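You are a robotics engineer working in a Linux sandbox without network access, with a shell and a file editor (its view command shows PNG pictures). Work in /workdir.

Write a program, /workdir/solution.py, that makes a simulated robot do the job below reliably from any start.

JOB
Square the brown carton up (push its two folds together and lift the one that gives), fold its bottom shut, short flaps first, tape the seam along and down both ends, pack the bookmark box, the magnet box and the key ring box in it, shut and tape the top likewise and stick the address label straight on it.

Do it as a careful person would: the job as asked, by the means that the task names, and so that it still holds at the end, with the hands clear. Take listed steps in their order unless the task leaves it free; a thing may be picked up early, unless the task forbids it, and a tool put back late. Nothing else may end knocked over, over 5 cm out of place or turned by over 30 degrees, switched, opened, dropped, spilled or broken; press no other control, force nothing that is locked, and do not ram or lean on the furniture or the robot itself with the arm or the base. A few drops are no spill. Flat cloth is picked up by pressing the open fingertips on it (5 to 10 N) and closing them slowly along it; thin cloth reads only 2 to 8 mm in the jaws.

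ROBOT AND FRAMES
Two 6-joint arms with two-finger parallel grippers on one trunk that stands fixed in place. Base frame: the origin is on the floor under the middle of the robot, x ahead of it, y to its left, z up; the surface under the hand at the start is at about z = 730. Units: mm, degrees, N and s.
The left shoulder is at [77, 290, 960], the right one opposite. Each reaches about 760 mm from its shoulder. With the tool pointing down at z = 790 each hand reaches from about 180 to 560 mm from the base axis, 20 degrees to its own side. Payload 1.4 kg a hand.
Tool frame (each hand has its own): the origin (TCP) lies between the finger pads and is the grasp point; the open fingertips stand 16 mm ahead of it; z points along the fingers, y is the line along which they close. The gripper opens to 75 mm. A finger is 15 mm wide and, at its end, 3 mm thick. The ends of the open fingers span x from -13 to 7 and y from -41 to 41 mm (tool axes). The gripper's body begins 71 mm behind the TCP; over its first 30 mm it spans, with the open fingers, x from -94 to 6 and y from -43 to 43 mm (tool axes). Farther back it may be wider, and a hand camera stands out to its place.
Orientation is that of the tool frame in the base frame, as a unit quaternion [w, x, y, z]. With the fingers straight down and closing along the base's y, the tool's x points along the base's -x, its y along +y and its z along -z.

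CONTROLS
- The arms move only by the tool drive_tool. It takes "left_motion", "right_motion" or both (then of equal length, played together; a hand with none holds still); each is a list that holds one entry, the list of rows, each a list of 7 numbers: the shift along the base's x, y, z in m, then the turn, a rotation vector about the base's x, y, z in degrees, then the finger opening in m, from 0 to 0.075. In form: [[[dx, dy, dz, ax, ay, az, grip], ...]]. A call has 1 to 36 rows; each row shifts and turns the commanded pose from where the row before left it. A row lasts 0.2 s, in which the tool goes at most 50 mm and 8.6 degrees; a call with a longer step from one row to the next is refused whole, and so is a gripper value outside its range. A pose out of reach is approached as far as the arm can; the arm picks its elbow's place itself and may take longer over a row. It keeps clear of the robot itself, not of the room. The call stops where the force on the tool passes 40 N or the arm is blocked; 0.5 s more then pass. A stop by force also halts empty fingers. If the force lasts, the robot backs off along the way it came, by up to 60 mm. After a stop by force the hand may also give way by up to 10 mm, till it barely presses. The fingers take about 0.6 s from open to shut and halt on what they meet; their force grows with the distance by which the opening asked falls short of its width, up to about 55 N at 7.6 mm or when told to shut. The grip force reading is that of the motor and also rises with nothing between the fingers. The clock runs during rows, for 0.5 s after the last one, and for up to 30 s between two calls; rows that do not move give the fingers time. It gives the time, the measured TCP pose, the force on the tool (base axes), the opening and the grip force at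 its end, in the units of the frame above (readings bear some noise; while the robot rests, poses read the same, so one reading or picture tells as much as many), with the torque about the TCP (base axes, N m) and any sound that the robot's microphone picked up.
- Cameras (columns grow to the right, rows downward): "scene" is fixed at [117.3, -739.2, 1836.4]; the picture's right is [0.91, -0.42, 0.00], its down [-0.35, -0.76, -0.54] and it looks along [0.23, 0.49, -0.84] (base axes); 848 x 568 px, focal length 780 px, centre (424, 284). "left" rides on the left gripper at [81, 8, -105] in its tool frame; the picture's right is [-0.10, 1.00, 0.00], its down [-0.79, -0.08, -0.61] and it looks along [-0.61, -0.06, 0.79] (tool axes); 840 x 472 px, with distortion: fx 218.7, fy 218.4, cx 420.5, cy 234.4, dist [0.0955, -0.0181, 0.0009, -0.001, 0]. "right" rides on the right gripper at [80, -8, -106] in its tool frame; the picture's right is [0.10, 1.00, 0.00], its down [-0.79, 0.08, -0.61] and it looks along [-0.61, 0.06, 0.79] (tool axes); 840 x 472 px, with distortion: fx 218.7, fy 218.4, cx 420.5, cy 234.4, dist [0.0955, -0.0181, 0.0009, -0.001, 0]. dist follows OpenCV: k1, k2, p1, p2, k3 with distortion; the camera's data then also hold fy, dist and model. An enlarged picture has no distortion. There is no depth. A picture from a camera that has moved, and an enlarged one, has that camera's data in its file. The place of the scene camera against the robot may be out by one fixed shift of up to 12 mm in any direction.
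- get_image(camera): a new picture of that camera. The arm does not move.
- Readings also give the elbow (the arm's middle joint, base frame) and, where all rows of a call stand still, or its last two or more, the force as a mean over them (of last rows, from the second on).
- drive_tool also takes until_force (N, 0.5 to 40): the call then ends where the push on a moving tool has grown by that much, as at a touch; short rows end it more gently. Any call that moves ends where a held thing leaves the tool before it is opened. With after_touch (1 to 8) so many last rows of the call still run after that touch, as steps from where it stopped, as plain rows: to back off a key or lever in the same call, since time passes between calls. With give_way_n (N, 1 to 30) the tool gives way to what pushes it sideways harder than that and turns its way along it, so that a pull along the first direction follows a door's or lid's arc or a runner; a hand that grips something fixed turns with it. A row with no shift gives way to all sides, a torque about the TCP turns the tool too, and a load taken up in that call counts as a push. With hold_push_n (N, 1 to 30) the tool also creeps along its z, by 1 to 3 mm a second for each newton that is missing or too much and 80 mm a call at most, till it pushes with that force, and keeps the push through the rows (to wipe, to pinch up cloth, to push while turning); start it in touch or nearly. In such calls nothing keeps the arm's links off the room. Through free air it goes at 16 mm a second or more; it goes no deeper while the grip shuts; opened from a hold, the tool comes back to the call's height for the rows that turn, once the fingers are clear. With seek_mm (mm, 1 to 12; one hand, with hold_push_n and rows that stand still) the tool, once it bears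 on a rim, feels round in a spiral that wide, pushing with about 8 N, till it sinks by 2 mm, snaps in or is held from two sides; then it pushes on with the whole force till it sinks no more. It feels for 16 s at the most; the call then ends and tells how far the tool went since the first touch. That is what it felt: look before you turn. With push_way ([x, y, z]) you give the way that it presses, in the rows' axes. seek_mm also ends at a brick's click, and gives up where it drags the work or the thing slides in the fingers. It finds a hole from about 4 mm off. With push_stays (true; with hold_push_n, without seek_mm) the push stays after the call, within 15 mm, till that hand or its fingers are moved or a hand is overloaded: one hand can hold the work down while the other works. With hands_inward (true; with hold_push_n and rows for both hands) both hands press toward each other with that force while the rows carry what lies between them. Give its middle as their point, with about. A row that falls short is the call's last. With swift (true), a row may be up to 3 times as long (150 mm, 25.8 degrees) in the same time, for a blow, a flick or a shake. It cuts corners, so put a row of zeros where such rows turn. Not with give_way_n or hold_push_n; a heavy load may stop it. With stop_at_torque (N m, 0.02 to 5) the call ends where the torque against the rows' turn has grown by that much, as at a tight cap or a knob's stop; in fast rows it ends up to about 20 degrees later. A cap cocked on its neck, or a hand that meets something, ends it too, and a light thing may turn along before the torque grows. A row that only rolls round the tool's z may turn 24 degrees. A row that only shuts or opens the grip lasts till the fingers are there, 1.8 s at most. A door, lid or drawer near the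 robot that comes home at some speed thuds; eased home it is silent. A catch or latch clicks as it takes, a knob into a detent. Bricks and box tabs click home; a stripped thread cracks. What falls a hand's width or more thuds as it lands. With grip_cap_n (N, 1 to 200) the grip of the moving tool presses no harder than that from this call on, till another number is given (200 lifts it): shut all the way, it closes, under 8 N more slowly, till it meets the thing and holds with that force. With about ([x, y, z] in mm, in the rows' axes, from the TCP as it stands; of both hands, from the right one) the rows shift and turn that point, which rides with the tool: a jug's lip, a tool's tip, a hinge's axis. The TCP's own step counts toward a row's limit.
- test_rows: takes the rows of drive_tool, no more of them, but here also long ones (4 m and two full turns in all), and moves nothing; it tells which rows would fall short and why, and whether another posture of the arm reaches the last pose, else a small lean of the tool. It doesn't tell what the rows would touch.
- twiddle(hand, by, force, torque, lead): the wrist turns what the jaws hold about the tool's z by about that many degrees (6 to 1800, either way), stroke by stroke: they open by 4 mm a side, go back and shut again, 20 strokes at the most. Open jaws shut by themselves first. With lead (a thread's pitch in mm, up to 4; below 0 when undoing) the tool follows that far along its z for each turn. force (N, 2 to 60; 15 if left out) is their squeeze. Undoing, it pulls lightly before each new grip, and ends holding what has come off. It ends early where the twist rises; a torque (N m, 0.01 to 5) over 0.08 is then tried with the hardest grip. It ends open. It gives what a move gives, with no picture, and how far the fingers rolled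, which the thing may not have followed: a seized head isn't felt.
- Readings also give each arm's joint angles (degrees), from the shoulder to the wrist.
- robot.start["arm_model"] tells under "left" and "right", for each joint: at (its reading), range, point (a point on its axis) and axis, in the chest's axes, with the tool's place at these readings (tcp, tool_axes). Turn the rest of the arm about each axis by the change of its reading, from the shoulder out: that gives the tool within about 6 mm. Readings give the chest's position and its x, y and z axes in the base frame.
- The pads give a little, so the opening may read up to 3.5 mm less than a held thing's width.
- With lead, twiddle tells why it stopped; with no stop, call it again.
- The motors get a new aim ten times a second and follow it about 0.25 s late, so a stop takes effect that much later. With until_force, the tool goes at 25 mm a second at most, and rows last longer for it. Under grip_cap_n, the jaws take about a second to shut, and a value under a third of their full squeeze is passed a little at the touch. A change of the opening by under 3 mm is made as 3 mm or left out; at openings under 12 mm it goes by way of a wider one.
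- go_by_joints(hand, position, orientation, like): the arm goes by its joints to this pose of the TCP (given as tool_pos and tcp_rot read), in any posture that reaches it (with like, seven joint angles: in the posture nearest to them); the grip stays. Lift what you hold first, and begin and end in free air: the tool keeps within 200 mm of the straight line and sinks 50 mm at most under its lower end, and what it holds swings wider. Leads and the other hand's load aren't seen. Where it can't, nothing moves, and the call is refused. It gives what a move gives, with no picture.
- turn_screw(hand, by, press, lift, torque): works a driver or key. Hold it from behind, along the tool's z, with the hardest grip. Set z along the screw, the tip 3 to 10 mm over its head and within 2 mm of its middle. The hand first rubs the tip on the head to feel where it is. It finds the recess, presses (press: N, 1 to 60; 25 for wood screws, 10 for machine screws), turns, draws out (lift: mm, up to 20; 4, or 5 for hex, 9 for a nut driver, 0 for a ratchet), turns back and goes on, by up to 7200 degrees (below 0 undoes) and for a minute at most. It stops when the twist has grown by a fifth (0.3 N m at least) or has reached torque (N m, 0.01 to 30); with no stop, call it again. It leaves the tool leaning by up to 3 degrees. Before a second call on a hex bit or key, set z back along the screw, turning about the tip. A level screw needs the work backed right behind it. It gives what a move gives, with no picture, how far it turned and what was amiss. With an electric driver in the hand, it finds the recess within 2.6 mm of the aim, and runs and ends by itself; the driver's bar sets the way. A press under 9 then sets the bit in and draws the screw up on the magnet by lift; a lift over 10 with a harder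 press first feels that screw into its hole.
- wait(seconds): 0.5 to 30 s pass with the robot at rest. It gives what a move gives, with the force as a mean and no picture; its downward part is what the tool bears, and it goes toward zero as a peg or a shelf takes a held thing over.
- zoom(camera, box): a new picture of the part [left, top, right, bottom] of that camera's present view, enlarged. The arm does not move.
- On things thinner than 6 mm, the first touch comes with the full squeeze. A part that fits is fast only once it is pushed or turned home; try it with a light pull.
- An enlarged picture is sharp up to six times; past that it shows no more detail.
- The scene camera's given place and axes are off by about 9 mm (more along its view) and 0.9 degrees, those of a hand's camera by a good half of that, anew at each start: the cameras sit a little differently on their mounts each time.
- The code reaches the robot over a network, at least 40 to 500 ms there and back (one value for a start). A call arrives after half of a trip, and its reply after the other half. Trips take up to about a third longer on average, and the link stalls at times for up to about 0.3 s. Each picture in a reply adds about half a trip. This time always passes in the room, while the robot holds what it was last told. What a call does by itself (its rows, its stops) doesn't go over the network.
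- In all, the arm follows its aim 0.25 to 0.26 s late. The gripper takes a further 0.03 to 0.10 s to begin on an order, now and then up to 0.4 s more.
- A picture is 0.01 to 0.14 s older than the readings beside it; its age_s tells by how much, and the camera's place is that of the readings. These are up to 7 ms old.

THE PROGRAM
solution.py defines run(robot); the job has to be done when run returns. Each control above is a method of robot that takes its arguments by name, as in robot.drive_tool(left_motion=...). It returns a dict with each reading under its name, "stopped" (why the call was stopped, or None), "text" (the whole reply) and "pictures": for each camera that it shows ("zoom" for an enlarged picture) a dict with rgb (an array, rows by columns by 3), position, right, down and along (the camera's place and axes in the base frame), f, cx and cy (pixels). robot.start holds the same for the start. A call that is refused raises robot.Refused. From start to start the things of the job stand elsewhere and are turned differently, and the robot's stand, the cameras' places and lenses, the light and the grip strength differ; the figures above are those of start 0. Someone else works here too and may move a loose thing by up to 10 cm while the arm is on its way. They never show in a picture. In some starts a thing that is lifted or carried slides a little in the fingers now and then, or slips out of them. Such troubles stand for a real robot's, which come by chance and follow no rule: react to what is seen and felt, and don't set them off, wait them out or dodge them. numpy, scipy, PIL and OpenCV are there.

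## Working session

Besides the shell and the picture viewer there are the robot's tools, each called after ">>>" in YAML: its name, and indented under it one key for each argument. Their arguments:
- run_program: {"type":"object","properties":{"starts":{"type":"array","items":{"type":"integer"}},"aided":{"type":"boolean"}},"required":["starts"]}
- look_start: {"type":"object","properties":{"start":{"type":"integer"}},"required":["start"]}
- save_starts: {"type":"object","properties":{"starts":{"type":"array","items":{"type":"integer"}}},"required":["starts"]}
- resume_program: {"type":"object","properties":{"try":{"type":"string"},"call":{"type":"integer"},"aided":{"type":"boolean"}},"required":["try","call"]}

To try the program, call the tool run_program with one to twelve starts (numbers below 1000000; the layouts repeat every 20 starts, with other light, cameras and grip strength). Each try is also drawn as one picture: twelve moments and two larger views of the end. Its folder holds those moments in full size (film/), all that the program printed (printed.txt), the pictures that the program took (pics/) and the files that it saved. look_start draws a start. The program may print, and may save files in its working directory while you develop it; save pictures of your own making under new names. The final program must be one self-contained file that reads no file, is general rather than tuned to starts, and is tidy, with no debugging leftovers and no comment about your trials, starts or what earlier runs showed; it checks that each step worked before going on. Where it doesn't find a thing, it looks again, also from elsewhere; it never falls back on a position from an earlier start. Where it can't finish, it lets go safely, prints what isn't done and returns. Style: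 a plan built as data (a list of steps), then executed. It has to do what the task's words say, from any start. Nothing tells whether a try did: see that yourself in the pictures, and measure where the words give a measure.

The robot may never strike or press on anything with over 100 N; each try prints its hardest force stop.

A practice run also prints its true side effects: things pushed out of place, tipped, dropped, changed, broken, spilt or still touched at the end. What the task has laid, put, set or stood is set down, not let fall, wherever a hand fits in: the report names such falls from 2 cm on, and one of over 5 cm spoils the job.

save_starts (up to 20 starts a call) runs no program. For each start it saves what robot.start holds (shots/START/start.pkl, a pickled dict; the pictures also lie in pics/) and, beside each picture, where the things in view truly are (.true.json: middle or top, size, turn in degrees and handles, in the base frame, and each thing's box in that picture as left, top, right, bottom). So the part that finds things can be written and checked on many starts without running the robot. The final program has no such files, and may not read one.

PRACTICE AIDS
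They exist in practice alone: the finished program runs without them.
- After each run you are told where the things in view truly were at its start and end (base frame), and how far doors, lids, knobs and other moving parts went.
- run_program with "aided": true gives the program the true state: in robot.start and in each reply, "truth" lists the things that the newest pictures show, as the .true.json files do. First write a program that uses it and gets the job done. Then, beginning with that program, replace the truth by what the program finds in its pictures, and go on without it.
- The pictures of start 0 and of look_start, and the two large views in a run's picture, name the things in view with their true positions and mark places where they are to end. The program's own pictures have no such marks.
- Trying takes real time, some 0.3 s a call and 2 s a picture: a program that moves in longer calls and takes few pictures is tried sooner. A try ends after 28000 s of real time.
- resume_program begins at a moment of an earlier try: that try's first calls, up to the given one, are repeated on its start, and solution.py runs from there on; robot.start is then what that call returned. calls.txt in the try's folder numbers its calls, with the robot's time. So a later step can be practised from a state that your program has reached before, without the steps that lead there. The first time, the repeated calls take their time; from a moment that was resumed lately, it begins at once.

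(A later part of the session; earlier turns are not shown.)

>>> run_program:
  starts: [10]
  aided: true

```text
start 10: the program ran to its end; ended at 21 s after 12 calls; force stops 0; side effects: none; picture: runs/014_start10/film.png
truly, at the start (base frame, mm): brown carton middle [400.0, -120.0, 732.0], turned -90.0 degrees; bookmark box middle [436.0, 136.0, 742.0], turned 145.0 degrees; brown carton inside top [355.0, -120.0, 813.0], turned -90.0 degrees; magnet box middle [589.0, -16.0, 746.0], turned -102.0 degrees; key ring box middle [295.0, 158.0, 744.0], turned -82.0 degrees; address label middle [575.0, 120.0, 805.0], turned -90.0 degrees; brown carton left bottom flap middle [313.0, -90.0, 738.0], turned to 0.0 degrees (shut 90.0, open 0.0); brown carton front bottom flap middle [309.0, -120.0, 732.0], turned to 0.0 degrees (shut 90.0, open 0.0); brown carton back bottom flap middle [309.0, -280.0, 741.0], turned to 0.0 degrees (shut 90.0, open 0.0); brown carton left wall middle [400.0, -90.0, 738.0], turned to 2.0 degrees (shut 90.0, open 0.0); chipboard gift tag middle [290.0, 640.0, 761.0], turned -7.0 degrees; brown carton right bottom flap middle [313.0, -310.0, 735.0], turned to -0.0 degrees (shut 90.0, open 0.0); brown carton back wall middle [400.0, -280.0, 741.0], turned to 178.0 degrees (shut 90.0, open 0.0); brown carton right wall middle [400.0, -310.0, 735.0], turned to 2.0 degrees (shut 90.0, open 0.0); chipboard gift tag middle [120.0, 640.0, 761.0], turned 6.0 degrees; brown carton left top flap middle [487.0, -90.0, 738.0], turned to 0.0 degrees (shut 90.0, open 0.0)
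truly, at the end (base frame, mm): brown carton middle [400.0, -120.0, 732.0], turned -90.0 degrees; bookmark box middle [436.0, 136.0, 742.0], turned 145.0 degrees; brown carton inside top [355.0, -120.0, 813.0], turned -90.0 degrees; magnet box middle [589.0, -16.0, 746.0], turned -102.0 degrees; key ring box middle [295.0, 158.0, 744.0], turned -82.0 degrees; address label middle [575.0, 120.0, 805.0], turned -90.0 degrees; teal tape gun middle [434.0, -526.0, 759.0], turned 10.0 degrees; brown carton right wall middle [400.0, -310.0, 735.0], turned to 2.0 degrees (shut 90.0, open 0.0); chipboard gift tag middle [290.0, 640.0, 761.0], turned -7.0 degrees; brown carton right bottom flap middle [313.0, -310.0, 735.0], turned to -0.0 degrees (shut 90.0, open 0.0); brown carton right top flap middle [487.0, -310.0, 735.0], turned to -0.0 degrees (shut 90.0, open 0.0); brown carton back wall middle [400.0, -280.0, 741.0], turned to 178.0 degrees (shut 90.0, open 0.0); brown carton back bottom flap middle [309.0, -280.0, 741.0], turned to 0.0 degrees (shut 90.0, open 0.0); chipboard gift tag middle [120.0, 640.0, 761.0], turned 6.0 degrees; brown carton back top flap middle [491.0, -280.0, 741.0], turned to 0.0 degrees (shut 90.0, open 0.0); kitchen scale tare button middle [315.0, 724.0, 779.0], slid to -0.0 (shut 0.0, open 2.0)
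truly, parts that move: brown carton left bottom flap turns from 90 (shut) to 0 (open) degrees: 0 at the start, 0 to 0 on the way, 0 at the end; brown carton front bottom flap turns from 90 (shut) to 0 (open) degrees: 0 at the start, 0 to 0 on the way, 0 at the end; brown carton back bottom flap turns from 90 (shut) to 0 (open) degrees: 0 at the start, 0 to 0 on the way, 0 at the end; brown carton left wall turns from 90 (shut) to 0 (open) degrees: 2 at the start, 2 to 2 on the way, 2 at the end; brown carton right bottom flap turns from 90 (shut) to 0 (open) degrees: -0 at the start, -0 to -0 on the way, -0 at the end; brown carton back wall turns from 90 (shut) to 0 (open) degrees: 178 at the start, 178 to 178 on the way, 178 at the end; brown carton right wall turns from 90 (shut) to 0 (open) degrees: 2 at the start, 2 to 2 on the way, 2 at the end; brown carton left top flap turns from 90 (shut) to 0 (open) degrees: 0 at the start, 0 to 0 on the way, 0 at the end
```

```bash
cd /workdir; dev/L; dev/mont.py - pics 2 0.9 1:
```

```text
#1 look t=3 R[ 298.6 -499.2  960.3] F[-1.   1.2 -0.3] g75 in[355, -120, 813] y-90 w2 b:0,-0,0,0 t:0,-0,?,0
['brown carton', 'bookmark box', 'inside', 'magnet box', 'key ring box', 'address label', 'left bottom flap', 'front bottom flap', 'back bottom flap', 'left wall', 'chipboard gift tag', 'right bottom flap', 'back wall', 
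{'name': 'teal tape gun', 'centre': [434, -526, 759], 'size': [307, 125, 58], 'yaw': 10, 'tilt': 0, 'foot_top_z': [730, 788], 'handles': [[345, -559, 759]]}
#3 v t=8 R[ 434.4 -525.3  853.9] F[ 0.4 -1.4  0.4] g75 in[355, -120, 813] y-90 w2 b:0,-0,0,0 t:0,-0,?,0
#5 v t=10 R[ 528.1 -508.6  816.7] F[-1.6  2.6  0.7] g75 in[355, -120, 813] y-90 w2 b:0,-0,0,0 t:0,-0,?,0
#7 v t=12 R[ 526.2 -456.3  821.9] F[ 2.  -0.4 -0.1] g75 in[355, -120, 813] y-90 w2 b:0,-0,0,0 t:0,-0,?,0
#9 v t=18 R[ 530.8 -560.4  824. ] F[ 2.6 -1.2 -0.6] g75 in[355, -120, 813] y-90 w2 b:0,-0,0,0 t:0,-0,?,0
#11 v t=20 R[ 385.5 -580.5  823.7] F[ 1.8 -1.2 -0.7] g75 in[355, -120, 813] y-90 w2 b:0,-0,0,0 t:0,-0,?,0
no view [ 624.6 -512.7  949. ]
/workdir/runs/014_start10 5 (1526, 1533)
```

View /workdir/w/a.png

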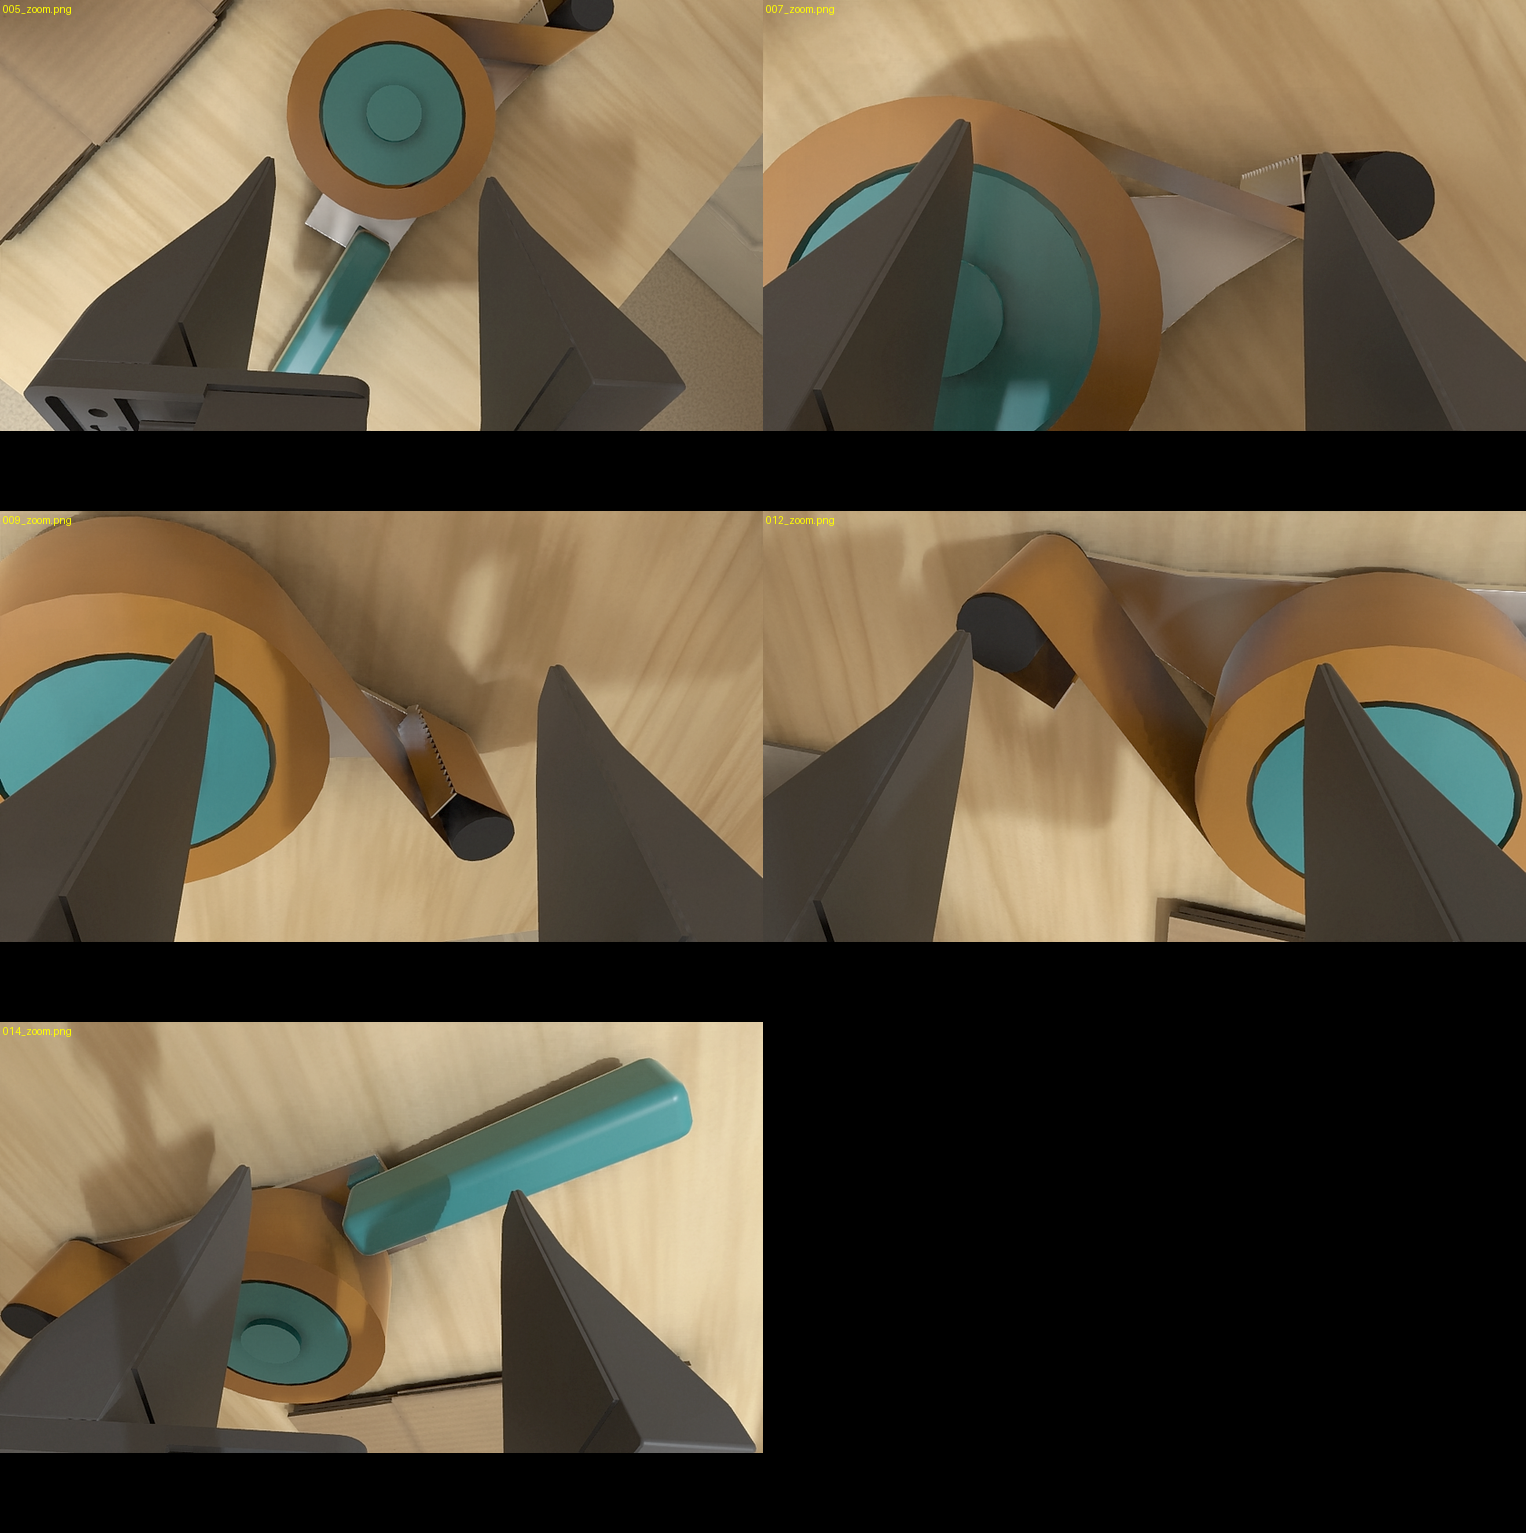

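```bash
cd /workdir; ls runs/014_start10/pics; cat runs/014_start10/pics/005_zoom.json; cat > dev/u.py <<'E'
from kin import *
import json,cv2,glob,os
exec(open('/workdir/dev/cam.py').read())
def pic(f):
    c=json.load(open(f.replace('.png','.json'))); c={k:(np.array(v) if isinstance(v,list) else v) for k,v in c.items()}
    c['rgb']=cv2.imread(f)[...,::-1].copy(); return c
def ray(c,u,v):
    return unit(np.array(c['along'])+np.array(c['right'])*(u-c['cx'])/c['f']+np.array(c['down'])*(v-c['cy'])/c.get('fy',c['f']))
def atz(c,u,v,z):
    d=ray(c,u,v); return c['position']+d*(z-c['position'][2])/d[2]
def save(im,n='a'): cv2.imwrite(f'/workdir/w/{n}.png',np.ascontiguousarray(im[...,::-1]))
E
cd dev; python3 - <<'E'
from u import *
ims=[]
for n,z in(('003_right',786),('005_zoom',786),('009_zoom',786)):
    f=f'/workdir/runs/014_start10/pics/{n}.png'
    if not os.path.exists(f): print('no',f); continue
    c=pic(f)
    u,v=np.meshgrid(np.arange(400),np.arange(720))
    P=np.stack([180-v/2,100-u/2,0*u],-1)@Rz(10).T+[434,-526,z]
    uv,d=project(c,P); im=cv2.remap(c['rgb'],uv[...,0].astype('f4'),uv[...,1].astype('f4'),cv2.INTER_LINEAR)
    for k in range(0,720,40): im[k,::4]=255
    for k in range(0,400,40): im[::4,k]=255
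    ims.append(im)
save(np.hstack(ims))
E
```

```text
000_left.json
000_left.png
000_right.json
000_right.png
000_scene.json
000_scene.png
002_right.json
002_right.png
005_zoom.json
005_zoom.png
007_zoom.json
007_zoom.png
009_zoom.json
009_zoom.png
012_zoom.json
012_zoom.png
014_zoom.json
014_zoom.png
{"position": [433.4, -527.0, 986.2], "right": [0.6471, -0.7625, -0.0013], "down": [-0.7624, -0.647, 0.0074], "along": [-0.0065, -0.0037, -1.0], "f": 431.0, "cx": 420.6, "cy": 239.1, "age_s": 0.044}no /workdir/runs/014_start10/pics/003_right.png
```

View /workdir/w/a.png

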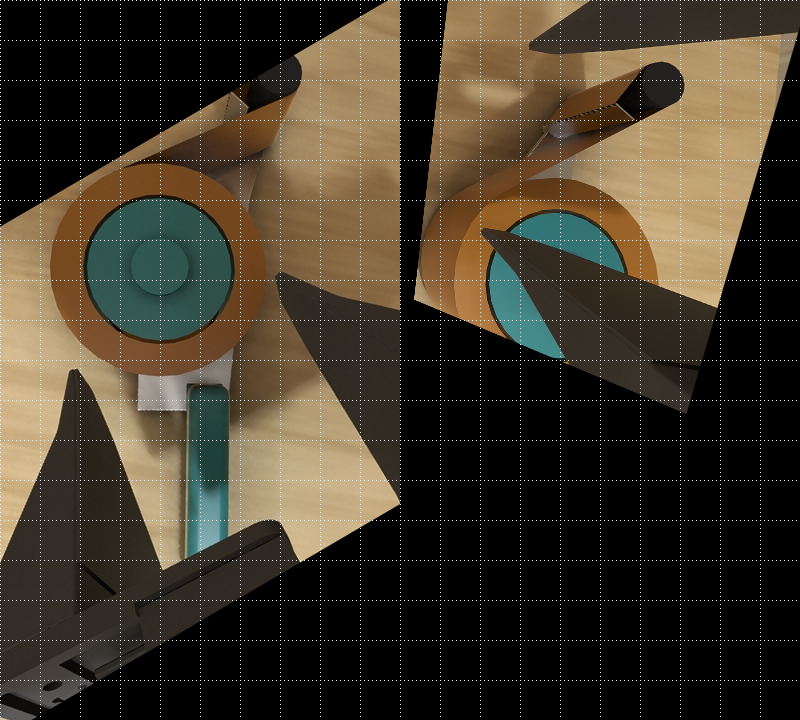

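```bash
cd /workdir; cat > dev/t8.py <<'E'
def cframe(b):
    t=b.truth['brown carton']; Q=Rz(t['yaw']+90); return V(*t['centre'][:2],730)+Q@[0,110,0],Q
def arc(th): t=np.radians(th); return V(0,160*(1-np.cos(t)),160*np.sin(t))
def crack(b):
    A,Q=cframe(b)
    RL=Q@Ry(-27)@tool(-90); RR=Q@Rx(22)@tool(0)
    pl=A+Q@[-144,-125,0]-RL@TIP; pr=A+Q@[-55,-392,0]-RR@TIP
    b.go(dict(left=(pl+[0,0,150],RL,0),right=(pr+[0,0,150],RR,0)),dict(left=(pl+[0,0,15],),right=(pr+[0,0,15],)),tag='over')
    touch(b,'right'); shift(b,'right',[0,0,2])
    touch(b,'left'); shift(b,'left',[0,0,7]); shift(b,'left',[20,0,0],v=4)
    touch(b,'left'); p,R=b.pose('left'); b.go(dict(left=loaded('left',p+[0,0,-1],R,[0,0,-16])))
    b.go(dict(right=(b.cmd['right'][0]+[-2,18,0],)),v=3,tag='right in')
    p0=b.cmd['right'][0]
    b.go(*[dict(right=(p0+Q@(arc(th)+[-4,5,0]),)) for th in(5,10,15,20,25,30,35)],v=6,tag='crack')
    b.go(*[dict(right=(p0+Q@(arc(th)+[-4,0,0]),)) for th in(30,25,20,15,10)],dict(right=(p0+Q@[0,-20,15],)),v=8,tag='back')
    shift(b,'left',[-10,0,60],tag='free')
def run(robot):
    b=Bot(robot); b.look('left');b.look('right')
    crack(b)
    A,Q=cframe(b); th0=b.truth['left wall']['now']
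    RL=lambda t:Q@Rx(-t)@tool(0); RR=lambda t:Q@Rx(t)@tool(0)
    L=A+Q@[0,10,0]; C=A+Q@[0,-385,0]
    b.go(dict(left=(L+[0,0,70]-RL(25)@TIP,RL(25)),right=(C+Q@[0,-8,40]-RR(22)@TIP,RR(22))),dict(left=(L+[0,0,15]-RL(25)@TIP,),right=(C+Q@[0,-8,160*np.sin(np.radians(th0))-6]-RR(22)@TIP,)),tag='folds')
    touch(b,'left'); L=b.pose('left')[0]+b.pose('left')[1]@TIP+[0,0,-1.5]
    for th in(th0,12,20,30,45,60,75,90,105,120):
        tl=np.interp(th,[45,110],[25,58]); tr=np.interp(th,[10,60],[22,35])
        b.go(dict(left=(L-RL(tl)@TIP,RL(tl)),right=(C+Q@(arc(th)+[0,20,-6 if th<50 else -10])-RR(tr)@TIP,RR(tr))),v=6,tag=f'th{th}')
        if th in(60,120): b.zoom_at(A+Q@[0,-110,70],250)
        if th==30 and b.truth['left wall']['now']<15: b.look(); return
    for th in(105,90,75,60):
        b.go(dict(right=(C+Q@(arc(th)+[0,0,-10])-RR(tr)@TIP,RR(tr))),v=8,tag=f'back{th}')
    b.wait(3); b.show('w'); b.wait(20); b.show('w'); b.look()
E
dev/mk t8.py
```

```text
(no output)
```

>>> run_program:
  starts: [7]
  aided: true

```text
start 7: the program ran to its end; ended at 86 s after 35 calls; force stops 0; side effects: order carton left is still touched; order carton right is still touched; order magnets is still touched; picture: runs/015_start7/film.png
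truly, at the start (base frame, mm): brown carton middle [443.0, -89.0, 732.0], turned -87.0 degrees; bookmark box middle [459.0, 279.0, 742.0], turned 51.0 degrees; brown carton inside top [399.0, -92.0, 813.0], turned -87.0 degrees; magnet box middle [523.0, 127.0, 746.0], turned 24.0 degrees; key ring box middle [373.0, 126.0, 744.0], turned -145.0 degrees; address label middle [695.0, 114.0, 805.0], turned -94.0 degrees; brown carton left bottom flap middle [354.0, -64.0, 738.0], turned to 0.0 degrees (shut 90.0, open 0.0); brown carton front bottom flap middle [352.0, -94.0, 732.0], turned to 0.0 degrees (shut 90.0, open 0.0); brown carton left wall middle [441.0, -59.0, 738.0], turned to 2.0 degrees (shut 90.0, open 0.0); brown carton back bottom flap middle [361.0, -254.0, 741.0], turned to 0.0 degrees (shut 90.0, open 0.0); brown carton right bottom flap middle [367.0, -284.0, 735.0], turned to -0.0 degrees (shut 90.0, open 0.0); brown carton back wall middle [452.0, -249.0, 741.0], turned to 178.0 degrees (shut 90.0, open 0.0); brown carton left top flap middle [529.0, -54.0, 738.0], turned to 0.0 degrees (shut 90.0, open 0.0); brown carton front top flap middle [534.0, -84.0, 732.0], turned to 0.0 degrees (shut 90.0, open 0.0); brown carton right wall middle [454.0, -279.0, 735.0], turned to 2.0 degrees (shut 90.0, open 0.0); chipboard gift tag middle [170.0, 690.0, 761.0], turned 6.0 degrees
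truly, at the end (base frame, mm): brown carton middle [441.0, -65.0, 751.0], turned -89.0 degrees; bookmark box middle [459.0, 279.0, 742.0], turned 51.0 degrees; brown carton inside top [396.0, -51.0, 832.0], turned -89.0 degrees; magnet box middle [525.0, 126.0, 746.0], turned 23.0 degrees; key ring box middle [373.0, 126.0, 744.0], turned -145.0 degrees; address label middle [695.0, 114.0, 805.0], turned -94.0 degrees; brown carton left wall middle [440.0, -13.0, 790.0], turned to 33.1 degrees (shut 90.0, open 0.0); brown carton right wall middle [442.0, -232.0, 827.0], turned to 33.1 degrees (shut 90.0, open 0.0); brown carton left top flap middle [528.0, -12.0, 790.0], turned to 0.0 degrees (shut 90.0, open 0.0); brown carton right top flap middle [530.0, -231.0, 827.0], turned to 1.2 degrees (shut 90.0, open 0.0); brown carton back wall middle [442.0, -180.0, 865.0], turned to 146.9 degrees (shut 90.0, open 0.0); brown carton left bottom flap middle [353.0, -14.0, 790.0], turned to 0.1 degrees (shut 90.0, open 0.0); brown carton right bottom flap middle [355.0, -233.0, 827.0], turned to -0.0 degrees (shut 90.0, open 0.0); brown carton front top flap middle [532.0, -64.0, 751.0], turned to 0.0 degrees (shut 90.0, open 0.0); brown carton back top flap middle [533.0, -179.0, 866.0], turned to -0.8 degrees (shut 90.0, open 0.0); brown carton front bottom flap middle [350.0, -66.0, 752.0], turned to 0.4 degrees (shut 90.0, open 0.0)
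truly, parts that move: brown carton left bottom flap turns from 90 (shut) to 0 (open) degrees: 0 at the start, 0 to 0.1 on the way, 0.1 at the end; brown carton front bottom flap turns from 90 (shut) to 0 (open) degrees: 0 at the start, 0 to 0.4 on the way, 0.4 at the end; brown carton left wall turns from 90 (shut) to 0 (open) degrees: 2 at the start, 2 to 65.4 on the way, 33.1 at the end; brown carton back bottom flap turns from 90 (shut) to 0 (open) degrees: 0 at the start, -0.1 to 0 on the way, -0.1 at the end; brown carton right bottom flap turns from 90 (shut) to 0 (open) degrees: -0 at the start, -0 to -0 on the way, -0 at the end; brown carton back wall turns from 90 (shut) to 0 (open) degrees: 178 at the start, 114.6 to 178 on the way, 146.9 at the end; brown carton left top flap turns from 90 (shut) to 0 (open) degrees: 0 at the start, 0 to 0 on the way, 0 at the end; brown carton front top flap turns from 90 (shut) to 0 (open) degrees: 0 at the start, 0 to 0 on the way, 0 at the end
```

```bash
cd /workdir; dev/L 170 | grep -v "stopped in row"; dev/mont.py - pics 3 0.6 2:
```

```text
#3 over t=7 L[ 292.6 -117.   761.4] F[-0.9  0.   0.1] g0 R[ 404.4 -379.7  762.3] F[-0.3 -0.4  0.4] g0 in[399, -92, 813] y-87 w2 b:0,-0,0,0 t:0,-0,0,0
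#11 right in t=19 R[ 404.1 -370.7  744.9] F[ 1.8 -5.6  6. ] g0 in[405, -91, 814] y-88 w2 b:0,-0,-0,0 t:0,-0,0,0
#12 crack t=24 R[ 403.4 -343.5  830.3] F[ 1.9 -4.8  0.3] g0 in[405, -91, 814] y-88 w34 b:0,-0,0,0 t:0,-0,0,0
#13 back t=27 R[ 404.4 -383.7  760.3] F[-1.8  1.   0.5] g0 in[405, -91, 814] y-88 w9 b:0,-0,-0,-0 t:0,-0,0,0
#14 free t=29 L[ 289.  -114.1  787.9] F[ 0.5 -2.3 -0.1] g0 in[404, -91, 814] y-88 w9 b:0,-0,-0,-0 t:0,-0,0,0
#15 folds t=33 L[448.5  39.4 758.8] F[ 0.3 -0.5  0.9] g0 R[ 460.3 -379.3  763.3] F[-1.4  0.1  0.3] g0 in[404, -91, 814] y-88 w9 b:0,-0,-0,-0 t:0,-0,0,0
#17 th9.1 t=36 L[448.5  37.1 745.7] F[0.1 1.  2.1] g0 R[ 459.1 -354.3  761.3] F[ 1.6 -3.7 -0.4] g0 in[404, -79, 814] y-88 w9 b:0,-0,-0,-0 t:0,-0,0,0
#18 th12 t=37 L[448.5  37.1 745.7] F[-1.4  0.6  2.4] g0 R[ 459.6 -353.5  767.5] F[-1.  -0.9 -0.6] g0 in[404, -80, 813] y-88 w11 b:0,-0,-0,-0 t:0,-0,0,0
#19 th20 t=39 L[448.5  37.2 745.7] F[-1.3  1.8  3.6] g0 R[ 459.2 -349.6  787.1] F[ 0.7 -1.1 -1.3] g0 in[404, -79, 815] y-88 w17 b:0,-0,-0,-0 t:0,-0,0,0
#20 th30 t=41 L[448.5  37.3 745.7] F[-1.9  1.   2.3] g0 R[ 458.2 -341.5  812.5] F[ 0.8 -3.7 -0.4] g0 in[404, -76, 817] y-88 w23 b:0,-0,-0,-0 t:0,-0,0,0
#21 th45 t=43 L[448.4  37.4 745.7] F[-0.9  0.9  3.6] g0 R[ 458.4 -317.3  844. ] F[ 1.8 -4.5 -0.3] g0 in[404, -80, 814] y-88 w41 b:0,-0,-0,-0 t:0,-0,0,0
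#22 th60 t=45 L[448.7  40.5 744.9] F[1.9 1.1 0. ] g0 R[ 457.4 -281.5  867.1] F[-0.2 -1.7  0.7] g0 in[404, -79, 814] y-88 w58 b:0,-0,-0,-0 t:0,-0,0,0
#24 th75 t=47 L[448.4  42.1 743.9] F[1.  1.4 3.3] g0 R[ 455.2 -240.5  883.2] F[ 1.5 -1.7  0.8] g0 in[404, -71, 824] y-87 w65 b:0,-0,-0,-0 t:0,-0,0,0
#25 th90 t=49 L[452.1  42.2 743.3] F[-0.3 -0.8  3.3] g0 R[ 453.  -199.1  891.7] F[ 1.8 -2.1  0.5] g0 in[403, -47, 849] y-88 w61 b:0,-0,-0,-0 t:0,0,0,0
#26 th105 t=51 L[450.7  40.8 754.5] F[-5.   5.4 16.8] g0 R[ 450.9 -156.7  885.7] F[ 0.7 -1.7  0.4] g0 in[387, -16, 873] y-91 w42 b:0,-0,-0,-0 t:0,1,0,0
#27 th120 t=53 L[451.   40.7 758.8] F[-3.9  5.2 19.7] g0 R[ 450.9 -116.2  872.2] F[ 0.8 -0.3  2. ] g0 in[377, 9, 880] y-98 w36 b:0,-0,0,-0 t:0,1,0,0
#29 back105 t=56 R[ 453.2 -175.1  885.2] F[ 0.   0.  -0.1] g0 in[382, -19, 875] y-94 w33 b:0,-0,0,-0 t:0,1,0,0
#30 back90 t=58 R[ 455.2 -217.1  892. ] F[ 1.3 -0.2 -0.9] g0 in[384, -33, 869] y-93 w33 b:0,-0,0,-0 t:0,1,0,0
#31 back75 t=59 R[ 455.5 -257.5  887. ] F[-2.3  0.3  0. ] g0 in[394, -33, 848] y-92 w33 b:0,-0,0,-0 t:0,3,0,-1
#32 back60 t=61 R[ 459.1 -294.8  870.2] F[-1.7  1.   0.2] g0 in[396, -50, 832] y-89 w33 b:0,-0,0,-0 t:0,1,0,-1
#33 w t=65 L[451.8  39.5 759.3] F[-2.1  2.7 17.3] g0 R[ 459.1 -294.8  870.3] F[-2.4 -0.3 -0.3] g0 in[396, -50, 832] y-89 w33 b:0,-0,0,-0 t:0,1,0,-1
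#34 w t=86 L[452.1  39.1 759.3] F[-2.4  2.7 16.4] g0 R[ 459.1 -294.8  870.3] F[-1.9  0.2 -0.1] g0 in[396, -51, 832] y-89 w33 b:0,-0,0,-0 t:0,1,0,-1
/workdir/runs/015_start7 3 (1524, 340)
```

View /workdir/w/a.png

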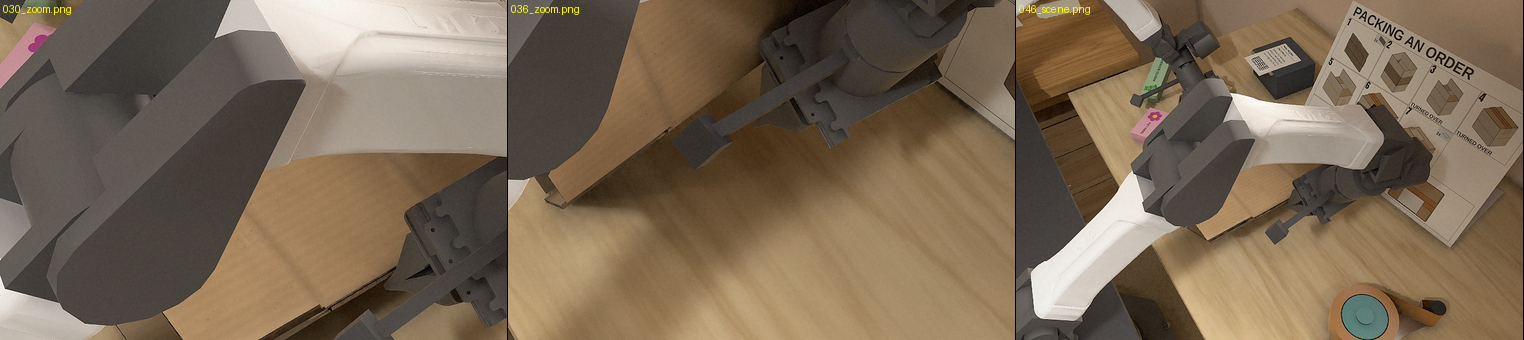

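```bash
cd /workdir; python3 - <<'E'
s=open('dev/t8.py').read()
open('dev/c1.py','w').write(s[:s.index('def run')])
E
cat > dev/t9.py <<'E'
def square(b):
    A,Q=cframe(b); th0=b.truth['left wall']['now']
    RL=Q@Rx(-30)@tool(0); RR=Q@Rx(40)@tool(0)
    L=A+Q@[0,10,0]; C=A+Q@[0,-380,3.4]
    def right(th,pre):
        t=np.radians(th); d=unit([0,220+160*np.cos(t),-160*np.sin(t)])
        depth=np.interp(th,[10,50,90,120],[17,14,10,7])
        return (C+Q@(arc(th)+pre*d)-RR@[3,0,16-depth],RR,18)
    p=right(th0,-22)[0]
    b.go(dict(left=(L+[0,0,70]-RL@TIP,RL),right=(p+[0,0,60],RR,18)),dict(left=(L+[0,0,15]-RL@TIP,),right=(p,)),tag='folds')
    touch(b,'left'); shift(b,'left',[0,0,-1.5])
    for th in(th0,15,30,45,60,75,88):
        b.go(dict(right=right(th,np.interp(th,[10,90],[22,14]))),v=8,tag=f'th{th}')
        if th==30 and b.truth['left wall']['now']<15: b.look(); return
    b.go(dict(right=(b.cmd['right'][0]+[0,0,-4],)),tag='press')
    b.go(dict(left=(b.cmd['left'][0]+[0,25,15],)),dict(left=(b.cmd['left'][0]+[0,150,170],)),tag='left off')
    for th in(100,110,122):
        b.go(dict(right=right(th,np.interp(th,[90,120],[14,6]))),v=8,tag=f'th{th}')
    b.look('left')
    for th in(105,92):
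        b.go(dict(right=right(th,0)),v=8,tag=f'back{th}')
    b.go(dict(right=(b.cmd['right'][0]+[0,-60,60],)),tag='off')
def run(robot):
    b=Bot(robot); b.look('left');b.look('right')
    square(b)
    b.wait(3); b.show('w'); b.wait(20); b.show('w'); b.look('right');b.look()
E
dev/mk c1.py t9.py; sed -n 12,16p runs/015_start7/calls.txt
```

```text
12 23.7 s drive_tool
13 27.4 s drive_tool
14 28.6 s drive_tool
15 32.7 s drive_tool
16 34.5 s drive_tool
```

>>> resume_program:
  try: "015_start7"
  call: 14
  aided: true

```text
start 7: the program ran to its end; ended at 86 s after 25 calls; force stops 0; side effects: none; picture: runs/016_start7/film.png
truly, at the start (base frame, mm): brown carton middle [443.0, -89.0, 732.0], turned -87.0 degrees; bookmark box middle [459.0, 279.0, 742.0], turned 51.0 degrees; brown carton inside top [399.0, -92.0, 813.0], turned -87.0 degrees; magnet box middle [523.0, 127.0, 746.0], turned 24.0 degrees; key ring box middle [373.0, 126.0, 744.0], turned -145.0 degrees; address label middle [695.0, 114.0, 805.0], turned -94.0 degrees; brown carton left bottom flap middle [354.0, -64.0, 738.0], turned to 0.0 degrees (shut 90.0, open 0.0); brown carton front bottom flap middle [352.0, -94.0, 732.0], turned to 0.0 degrees (shut 90.0, open 0.0); brown carton left wall middle [441.0, -59.0, 738.0], turned to 2.0 degrees (shut 90.0, open 0.0); brown carton back bottom flap middle [361.0, -254.0, 741.0], turned to 0.0 degrees (shut 90.0, open 0.0); brown carton right bottom flap middle [367.0, -284.0, 735.0], turned to -0.0 degrees (shut 90.0, open 0.0); brown carton back wall middle [452.0, -249.0, 741.0], turned to 178.0 degrees (shut 90.0, open 0.0); brown carton left top flap middle [529.0, -54.0, 738.0], turned to 0.0 degrees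 (shut 90.0, open 0.0); brown carton front top flap middle [534.0, -84.0, 732.0], turned to 0.0 degrees (shut 90.0, open 0.0); brown carton right wall middle [454.0, -279.0, 735.0], turned to 2.0 degrees (shut 90.0, open 0.0); chipboard gift tag middle [170.0, 690.0, 761.0], turned 6.0 degrees
truly, at the end (base frame, mm): brown carton middle [449.0, -72.0, 732.0], turned -87.0 degrees; bookmark box middle [459.0, 279.0, 742.0], turned 51.0 degrees; magnet box middle [523.0, 127.0, 746.0], turned 24.0 degrees; key ring box middle [373.0, 126.0, 744.0], turned -145.0 degrees; address label middle [695.0, 114.0, 805.0], turned -94.0 degrees; brown carton back wall middle [453.0, -147.0, 877.0], turned to 118.0 degrees (shut 90.0, open 0.0); brown carton right wall middle [456.0, -221.0, 804.0], turned to 62.0 degrees (shut 90.0, open 0.0); brown carton back bottom flap middle [362.0, -152.0, 877.0], turned to -0.1 degrees (shut 90.0, open 0.0); brown carton back top flap middle [544.0, -143.0, 877.0], turned to 0.0 degrees (shut 90.0, open 0.0); brown carton right bottom flap middle [369.0, -225.0, 803.0], turned to -0.0 degrees (shut 90.0, open 0.0); brown carton right top flap middle [544.0, -217.0, 803.0], turned to -0.0 degrees (shut 90.0, open 0.0); brown carton left wall middle [446.0, 2.0, 805.0], turned to 62.0 degrees (shut 90.0, open 0.0); brown carton left top flap middle [533.0, 6.0, 805.0], turned to 0.0 degrees (shut 90.0, open 0.0); brown carton left bottom flap middle [358.0, -2.0, 805.0], turned to 0.1 degrees (shut 90.0, open 0.0); brown carton front bottom flap middle [358.0, -77.0, 732.0], turned to 0.0 degrees (shut 90.0, open 0.0); teal tape gun middle [439.0, -498.0, 759.0], turned 3.0 degrees
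truly, parts that move: brown carton left bottom flap turns from 90 (shut) to 0 (open) degrees: 0 at the start, 0 to 0.1 on the way, 0.1 at the end; brown carton front bottom flap turns from 90 (shut) to 0 (open) degrees: 0 at the start, 0 to 0.1 on the way, 0 at the end; brown carton left wall turns from 90 (shut) to 0 (open) degrees: 2 at the start, 2 to 123.4 on the way, 62 at the end; brown carton back bottom flap turns from 90 (shut) to 0 (open) degrees: 0 at the start, -0.1 to 0 on the way, -0.1 at the end; brown carton right bottom flap turns from 90 (shut) to 0 (open) degrees: -0 at the start, -0 to -0 on the way, -0 at the end; brown carton back wall turns from 90 (shut) to 0 (open) degrees: 178 at the start, 56.6 to 178 on the way, 118 at the end; brown carton left top flap turns from 90 (shut) to 0 (open) degrees: 0 at the start, 0 to 0 on the way, 0 at the end; brown carton front top flap turns from 90 (shut) to 0 (open) degrees: 0 at the start, 0 to 0 on the way, 0 at the end
```

```bash
cd /workdir; dev/L 170 | grep -v "stopped in row"; dev/mont.py - pics 3 0.6 -3:
```

```text
#3 folds t=33 L[446.6  39.6 760.4] F[-0.6  1.2  1.3] g0 R[ 460.5 -375.2  760.8] F[-1.   0.   3.2] g18 in[404, -90, 814] y-88 w6 b:0,-0,-0,-0 t:0,-0,?,0
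#6 th9.1 t=38 R[ 460.8 -345.9  750.6] F[ 2.1 -8.5  0.7] g19 in[405, -78, 813] y-87 w2 b:0,-0,-0,-0 t:0,-0,0,0
#7 th15 t=39 R[ 462.2 -343.6  763.9] F[ 1.1 -9.7  0.9] g19 in[405, -77, 813] y-87 w7 b:0,-0,-0,-0 t:0,-0,0,0
#8 th30 t=41 R[ 462.5 -333.6  801. ] F[ 3.5 -9.3  1.7] g20 in[405, -77, 813] y-87 w20 b:0,-0,-0,-0 t:0,-0,0,0
#9 th45 t=42 R[ 460.8 -314.3  834.6] F[  1.3 -13.1   5.5] g20 in[405, -76, 813] y-87 w34 b:0,-0,-0,-0 t:0,-0,0,0
#10 th60 t=44 R[ 458.7 -283.2  866. ] F[  3.9 -16.4  15.6] g20 in[405, -76, 814] y-87 w50 b:0,-0,-0,-0 t:0,-0,0,0
#11 th75 t=46 R[ 455.8 -223.6  897.3] F[ 3.  -6.  13.6] g20 in[405, -77, 814] y-87 w78 b:0,-0,-0,-0 t:0,-0,0,0
#12 th88 t=48 R[ 454.1 -186.8  902.6] F[ 3.8 -1.7  7.5] g18 in[405, -77, 815] y-87 w93 b:0,-0,-0,-0 t:0,-0,0,0
#13 press t=48 R[ 453.8 -185.9  901.4] F[ 2.  -0.9  9. ] g18 in[405, -77, 815] y-87 w94 b:0,-0,-0,-0 t:0,-0,0,0
#14 left off t=51 L[445.3 187.2 911.3] F[ 0.1 -0.2 -0.1] g0 in[405, -76, 813] y-87 w93 b:0,-0,-0,-0 t:0,-0,0,0
#15 th100 t=53 R[ 451.7 -156.3  901.6] F[-0.8 -1.4  1.2] g18 in[405, -74, 813] y-87 w103 b:0,-0,-0,-0 t:0,-0,0,0
#16 th110 t=54 R[ 452.  -135.7  892.8] F[0.6 0.9 6.4] g18 in[405, -74, 813] y-87 w112 b:0,-0,-0,-0 t:0,-0,0,0
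#17 th122 t=56 R[ 450.7 -109.3  878.9] F[-2.   0.2  3.3] g18 in[405, -74, 813] y-87 w123 b:0,-0,0,-0 t:0,-0,0,0
#19 back105 t=58 R[ 452.9 -155.5  898.7] F[-0.2  1.3  4. ] g18 in[405, -75, 813] y-87 w106 b:0,-0,0,-0 t:0,-0,0,0
#20 back92 t=60 R[ 454.2 -193.   904. ] F[-2.4 -0.8  3.7] g18 in[405, -75, 813] y-87 w92 b:0,-0,0,-0 t:0,-0,0,0
#21 off t=61 R[ 456.2 -257.3  957.3] F[-2.1  0.8 -1.2] g18 in[405, -75, 813] y-87 w62 b:0,-0,0,-0 t:0,-0,0,0
#22 w t=65 L[445.4 187.3 911. ] F[ 0.   0.4 -0.1] g0 R[ 456.4 -257.2  957.5] F[-1.7  1.1  0.2] g18 in[405, -75, 813] y-87 w62 b:0,-0,0,-0 t:0,-0,0,0
#23 w t=86 L[445.4 187.3 911. ] F[ 0.  -0.5  0.1] g0 R[ 456.4 -257.2  957.5] F[-2.   0.3 -1.3] g18 in[405, -75, 813] y-87 w62 b:0,-0,0,-0 t:0,-0,0,0
/workdir/runs/016_start7 3 (1524, 340)
```

View /workdir/w/a.png

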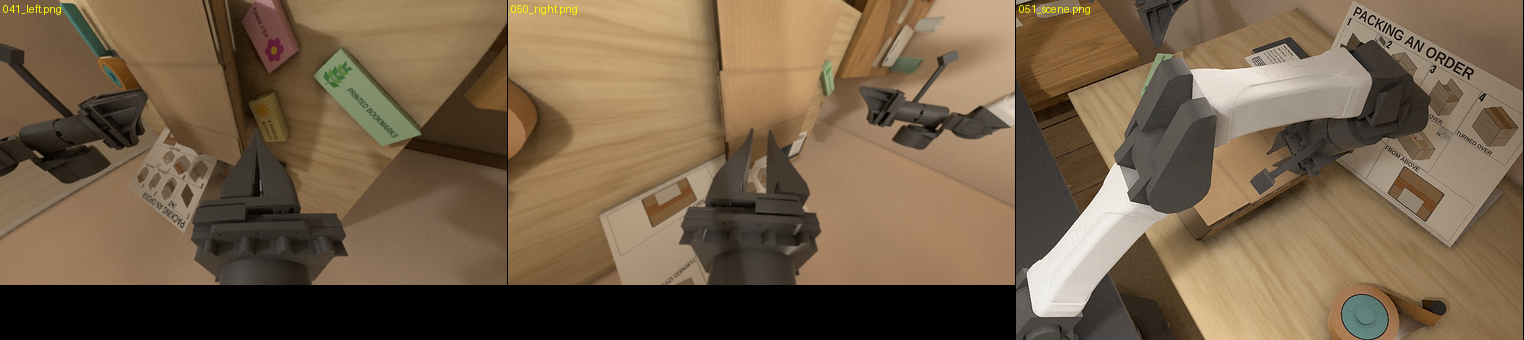

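```bash
cd /workdir; cat > dev/c2.py <<'E'
def square(b,top=177,slide=140):
    A,Q=cframe(b); th0=b.truth['left wall']['now']
    RL=Q@Rx(-30)@tool(0); RR=lambda th:Q@Rx(np.interp(th,[10,45,90,170],[40,50,42,10]))@tool(0)
    L=A+Q@[0,10,0]; C=A+Q@[0,-380,3.4]
    def right(th,pre,off=0):
        t=np.radians(th); d=unit([0,220+160*np.cos(t),-160*np.sin(t)]) if th<=90 else V(0,.8,-.6) if th<110 else V(0,0,-1)
        depth=np.interp(th,[10,50,90,120,170],[13,12,10,7,0])
        return (C+Q@(arc(th)+pre*d+[0,off,0])-RR(th)@[3,0,16-depth],RR(th),18)
    p=right(th0,-22)[0]
    b.go(dict(left=(L+[0,0,70]-RL@TIP,RL),right=(p+[0,0,60],RR(th0),18)),dict(left=(L+[0,0,15]-RL@TIP,),right=(p+[0,0,3],)),tag='folds')
    touch(b,'left'); shift(b,'left',[0,0,-1.5])
    for th in(th0,15,30,45,60,75,86):
        b.go(dict(right=right(th,np.interp(th,[10,90],[18,12]))),v=8,tag=f'th{th}')
        if th==30 and b.truth['left wall']['now']<15: b.look(); return
    b.go({h:(b.cmd[h][0]+Q@[0,-slide,0],) for h in H},v=10,tag='slide')
    b.go(dict(left=(b.cmd['left'][0]+[0,25,15],)),dict(left=(b.cmd['left'][0]+[0,250,170],)),tag='left off')
    A,Q=cframe(b); C=A+Q@[0,-380,3.4]
    for peak in(150,top):
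        for th in[t for t in(100,115,130,150,165,177) if t<=peak]:
            b.go(dict(right=right(th,np.interp(th,[90,120],[6,2]))),v=10,tag=f'th{th}')
        b.go(*[dict(right=right(th,0)) for th in(165,150,130,115,100,90,80) if th<peak],v=12,tag=f'back')
        b.go(dict(right=(b.cmd['right'][0]+[0,-30,30],)),tag='off'); b.wait(2); b.show('w')
        if peak<top: b.go(dict(right=right(b.truth['left wall']['now'],0)),dict(right=right(88,4)),v=8)
E
cat > dev/t9.py <<'E'
def run(robot):
    b=Bot(robot); b.look('left');b.look('right')
    square(b)
    b.wait(20); b.show('w'); b.look('right');b.look()
E
dev/mk c1.py c2.py t9.py
```

```text
(no output)
```

>>> resume_program:
  try: "015_start7"
  call: 14
  aided: true

```text
start 7: the program ran to its end; ended at 118 s after 35 calls; force stops 0; side effects: order bookmarks on the floor; picture: runs/017_start7/film.png
truly, at the start (base frame, mm): brown carton middle [443.0, -89.0, 732.0], turned -87.0 degrees; bookmark box middle [459.0, 279.0, 742.0], turned 51.0 degrees; brown carton inside top [399.0, -92.0, 813.0], turned -87.0 degrees; magnet box middle [523.0, 127.0, 746.0], turned 24.0 degrees; key ring box middle [373.0, 126.0, 744.0], turned -145.0 degrees; address label middle [695.0, 114.0, 805.0], turned -94.0 degrees; brown carton left bottom flap middle [354.0, -64.0, 738.0], turned to 0.0 degrees (shut 90.0, open 0.0); brown carton front bottom flap middle [352.0, -94.0, 732.0], turned to 0.0 degrees (shut 90.0, open 0.0); brown carton left wall middle [441.0, -59.0, 738.0], turned to 2.0 degrees (shut 90.0, open 0.0); brown carton back bottom flap middle [361.0, -254.0, 741.0], turned to 0.0 degrees (shut 90.0, open 0.0); brown carton right bottom flap middle [367.0, -284.0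, 735.0], turned to -0.0 degrees (shut 90.0, open 0.0); brown carton back wall middle [452.0, -249.0, 741.0], turned to 178.0 degrees (shut 90.0, open 0.0); brown carton left top flap middle [529.0, -54.0, 738.0], turned to 0.0 degrees (shut 90.0, open 0.0); brown carton front top flap middle [534.0, -84.0, 732.0], turned to 0.0 degrees (shut 90.0, open 0.0); brown carton right wall middle [454.0, -279.0, 735.0], turned to 2.0 degrees (shut 90.0, open 0.0); chipboard gift tag middle [170.0, 690.0, 761.0], turned 6.0 degrees
truly, at the end (base frame, mm): brown carton middle [463.0, 202.0, 732.0], turned -94.0 degrees; brown carton inside top [418.0, 205.0, 814.0], turned -94.0 degrees; magnet box middle [567.0, 336.0, 746.0], turned -4.0 degrees; key ring box middle [359.0, 344.0, 744.0], turned 180.0 degrees; address label middle [695.0, 114.0, 805.0], turned -94.0 degrees; brown carton left wall middle [465.0, 232.0, 740.0], turned to 3.1 degrees (shut 90.0, open 0.0); brown carton left bottom flap middle [377.0, 238.0, 740.0], turned to 0.4 degrees (shut 90.0, open 0.0); brown carton front bottom flap middle [371.0, 209.0, 732.0], turned to -0.0 degrees (shut 90.0, open 0.0); brown carton left top flap middle [552.0, 226.0, 740.0], turned to 0.1 degrees (shut 90.0, open 0.0); brown carton front top flap middle [554.0, 196.0, 732.0], turned to 0.3 degrees (shut 90.0, open 0.0); brown carton right wall middle [449.0, 12.0, 736.0], turned to 3.1 degrees (shut 90.0, open 0.0); brown carton right top flap middle [536.0, 7.0, 736.0], turned to 0.0 degrees (shut 90.0, open 0.0); brown carton back wall middle [451.0, 43.0, 744.0], turned to 176.9 degrees (shut 90.0, open 0.0); brown carton back bottom flap middle [360.0, 49.0, 744.0], turned to -0.1 degrees (shut 90.0, open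 0.0); brown carton right bottom flap middle [362.0, 19.0, 736.0], turned to 0.0 degrees (shut 90.0, open 0.0); brown carton back top flap middle [542.0, 36.0, 744.0], turned to 0.1 degrees (shut 90.0, open 0.0)
truly, parts that move: brown carton left bottom flap turns from 90 (shut) to 0 (open) degrees: 0 at the start, 0 to 1.6 on the way, 0.4 at the end; brown carton front bottom flap turns from 90 (shut) to 0 (open) degrees: 0 at the start, -0.1 to 0.2 on the way, -0 at the end; brown carton left wall turns from 90 (shut) to 0 (open) degrees: 2 at the start, 2 to 91 on the way, 3.1 at the end; brown carton back bottom flap turns from 90 (shut) to 0 (open) degrees: 0 at the start, -0.1 to 0 on the way, -0.1 at the end; brown carton right bottom flap turns from 90 (shut) to 0 (open) degrees: -0 at the start, -0 to -0 on the way, 0 at the end; brown carton back wall turns from 90 (shut) to 0 (open) degrees: 178 at the start, 89.1 to 178 on the way, 176.9 at the end; brown carton left top flap turns from 90 (shut) to 0 (open) degrees: 0 at the start, 0 to 0.4 on the way, 0.1 at the end; brown carton front top flap turns from 90 (shut) to 0 (open) degrees: 0 at the start, 0 to 1.3 on the way, 0.3 at the end
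```

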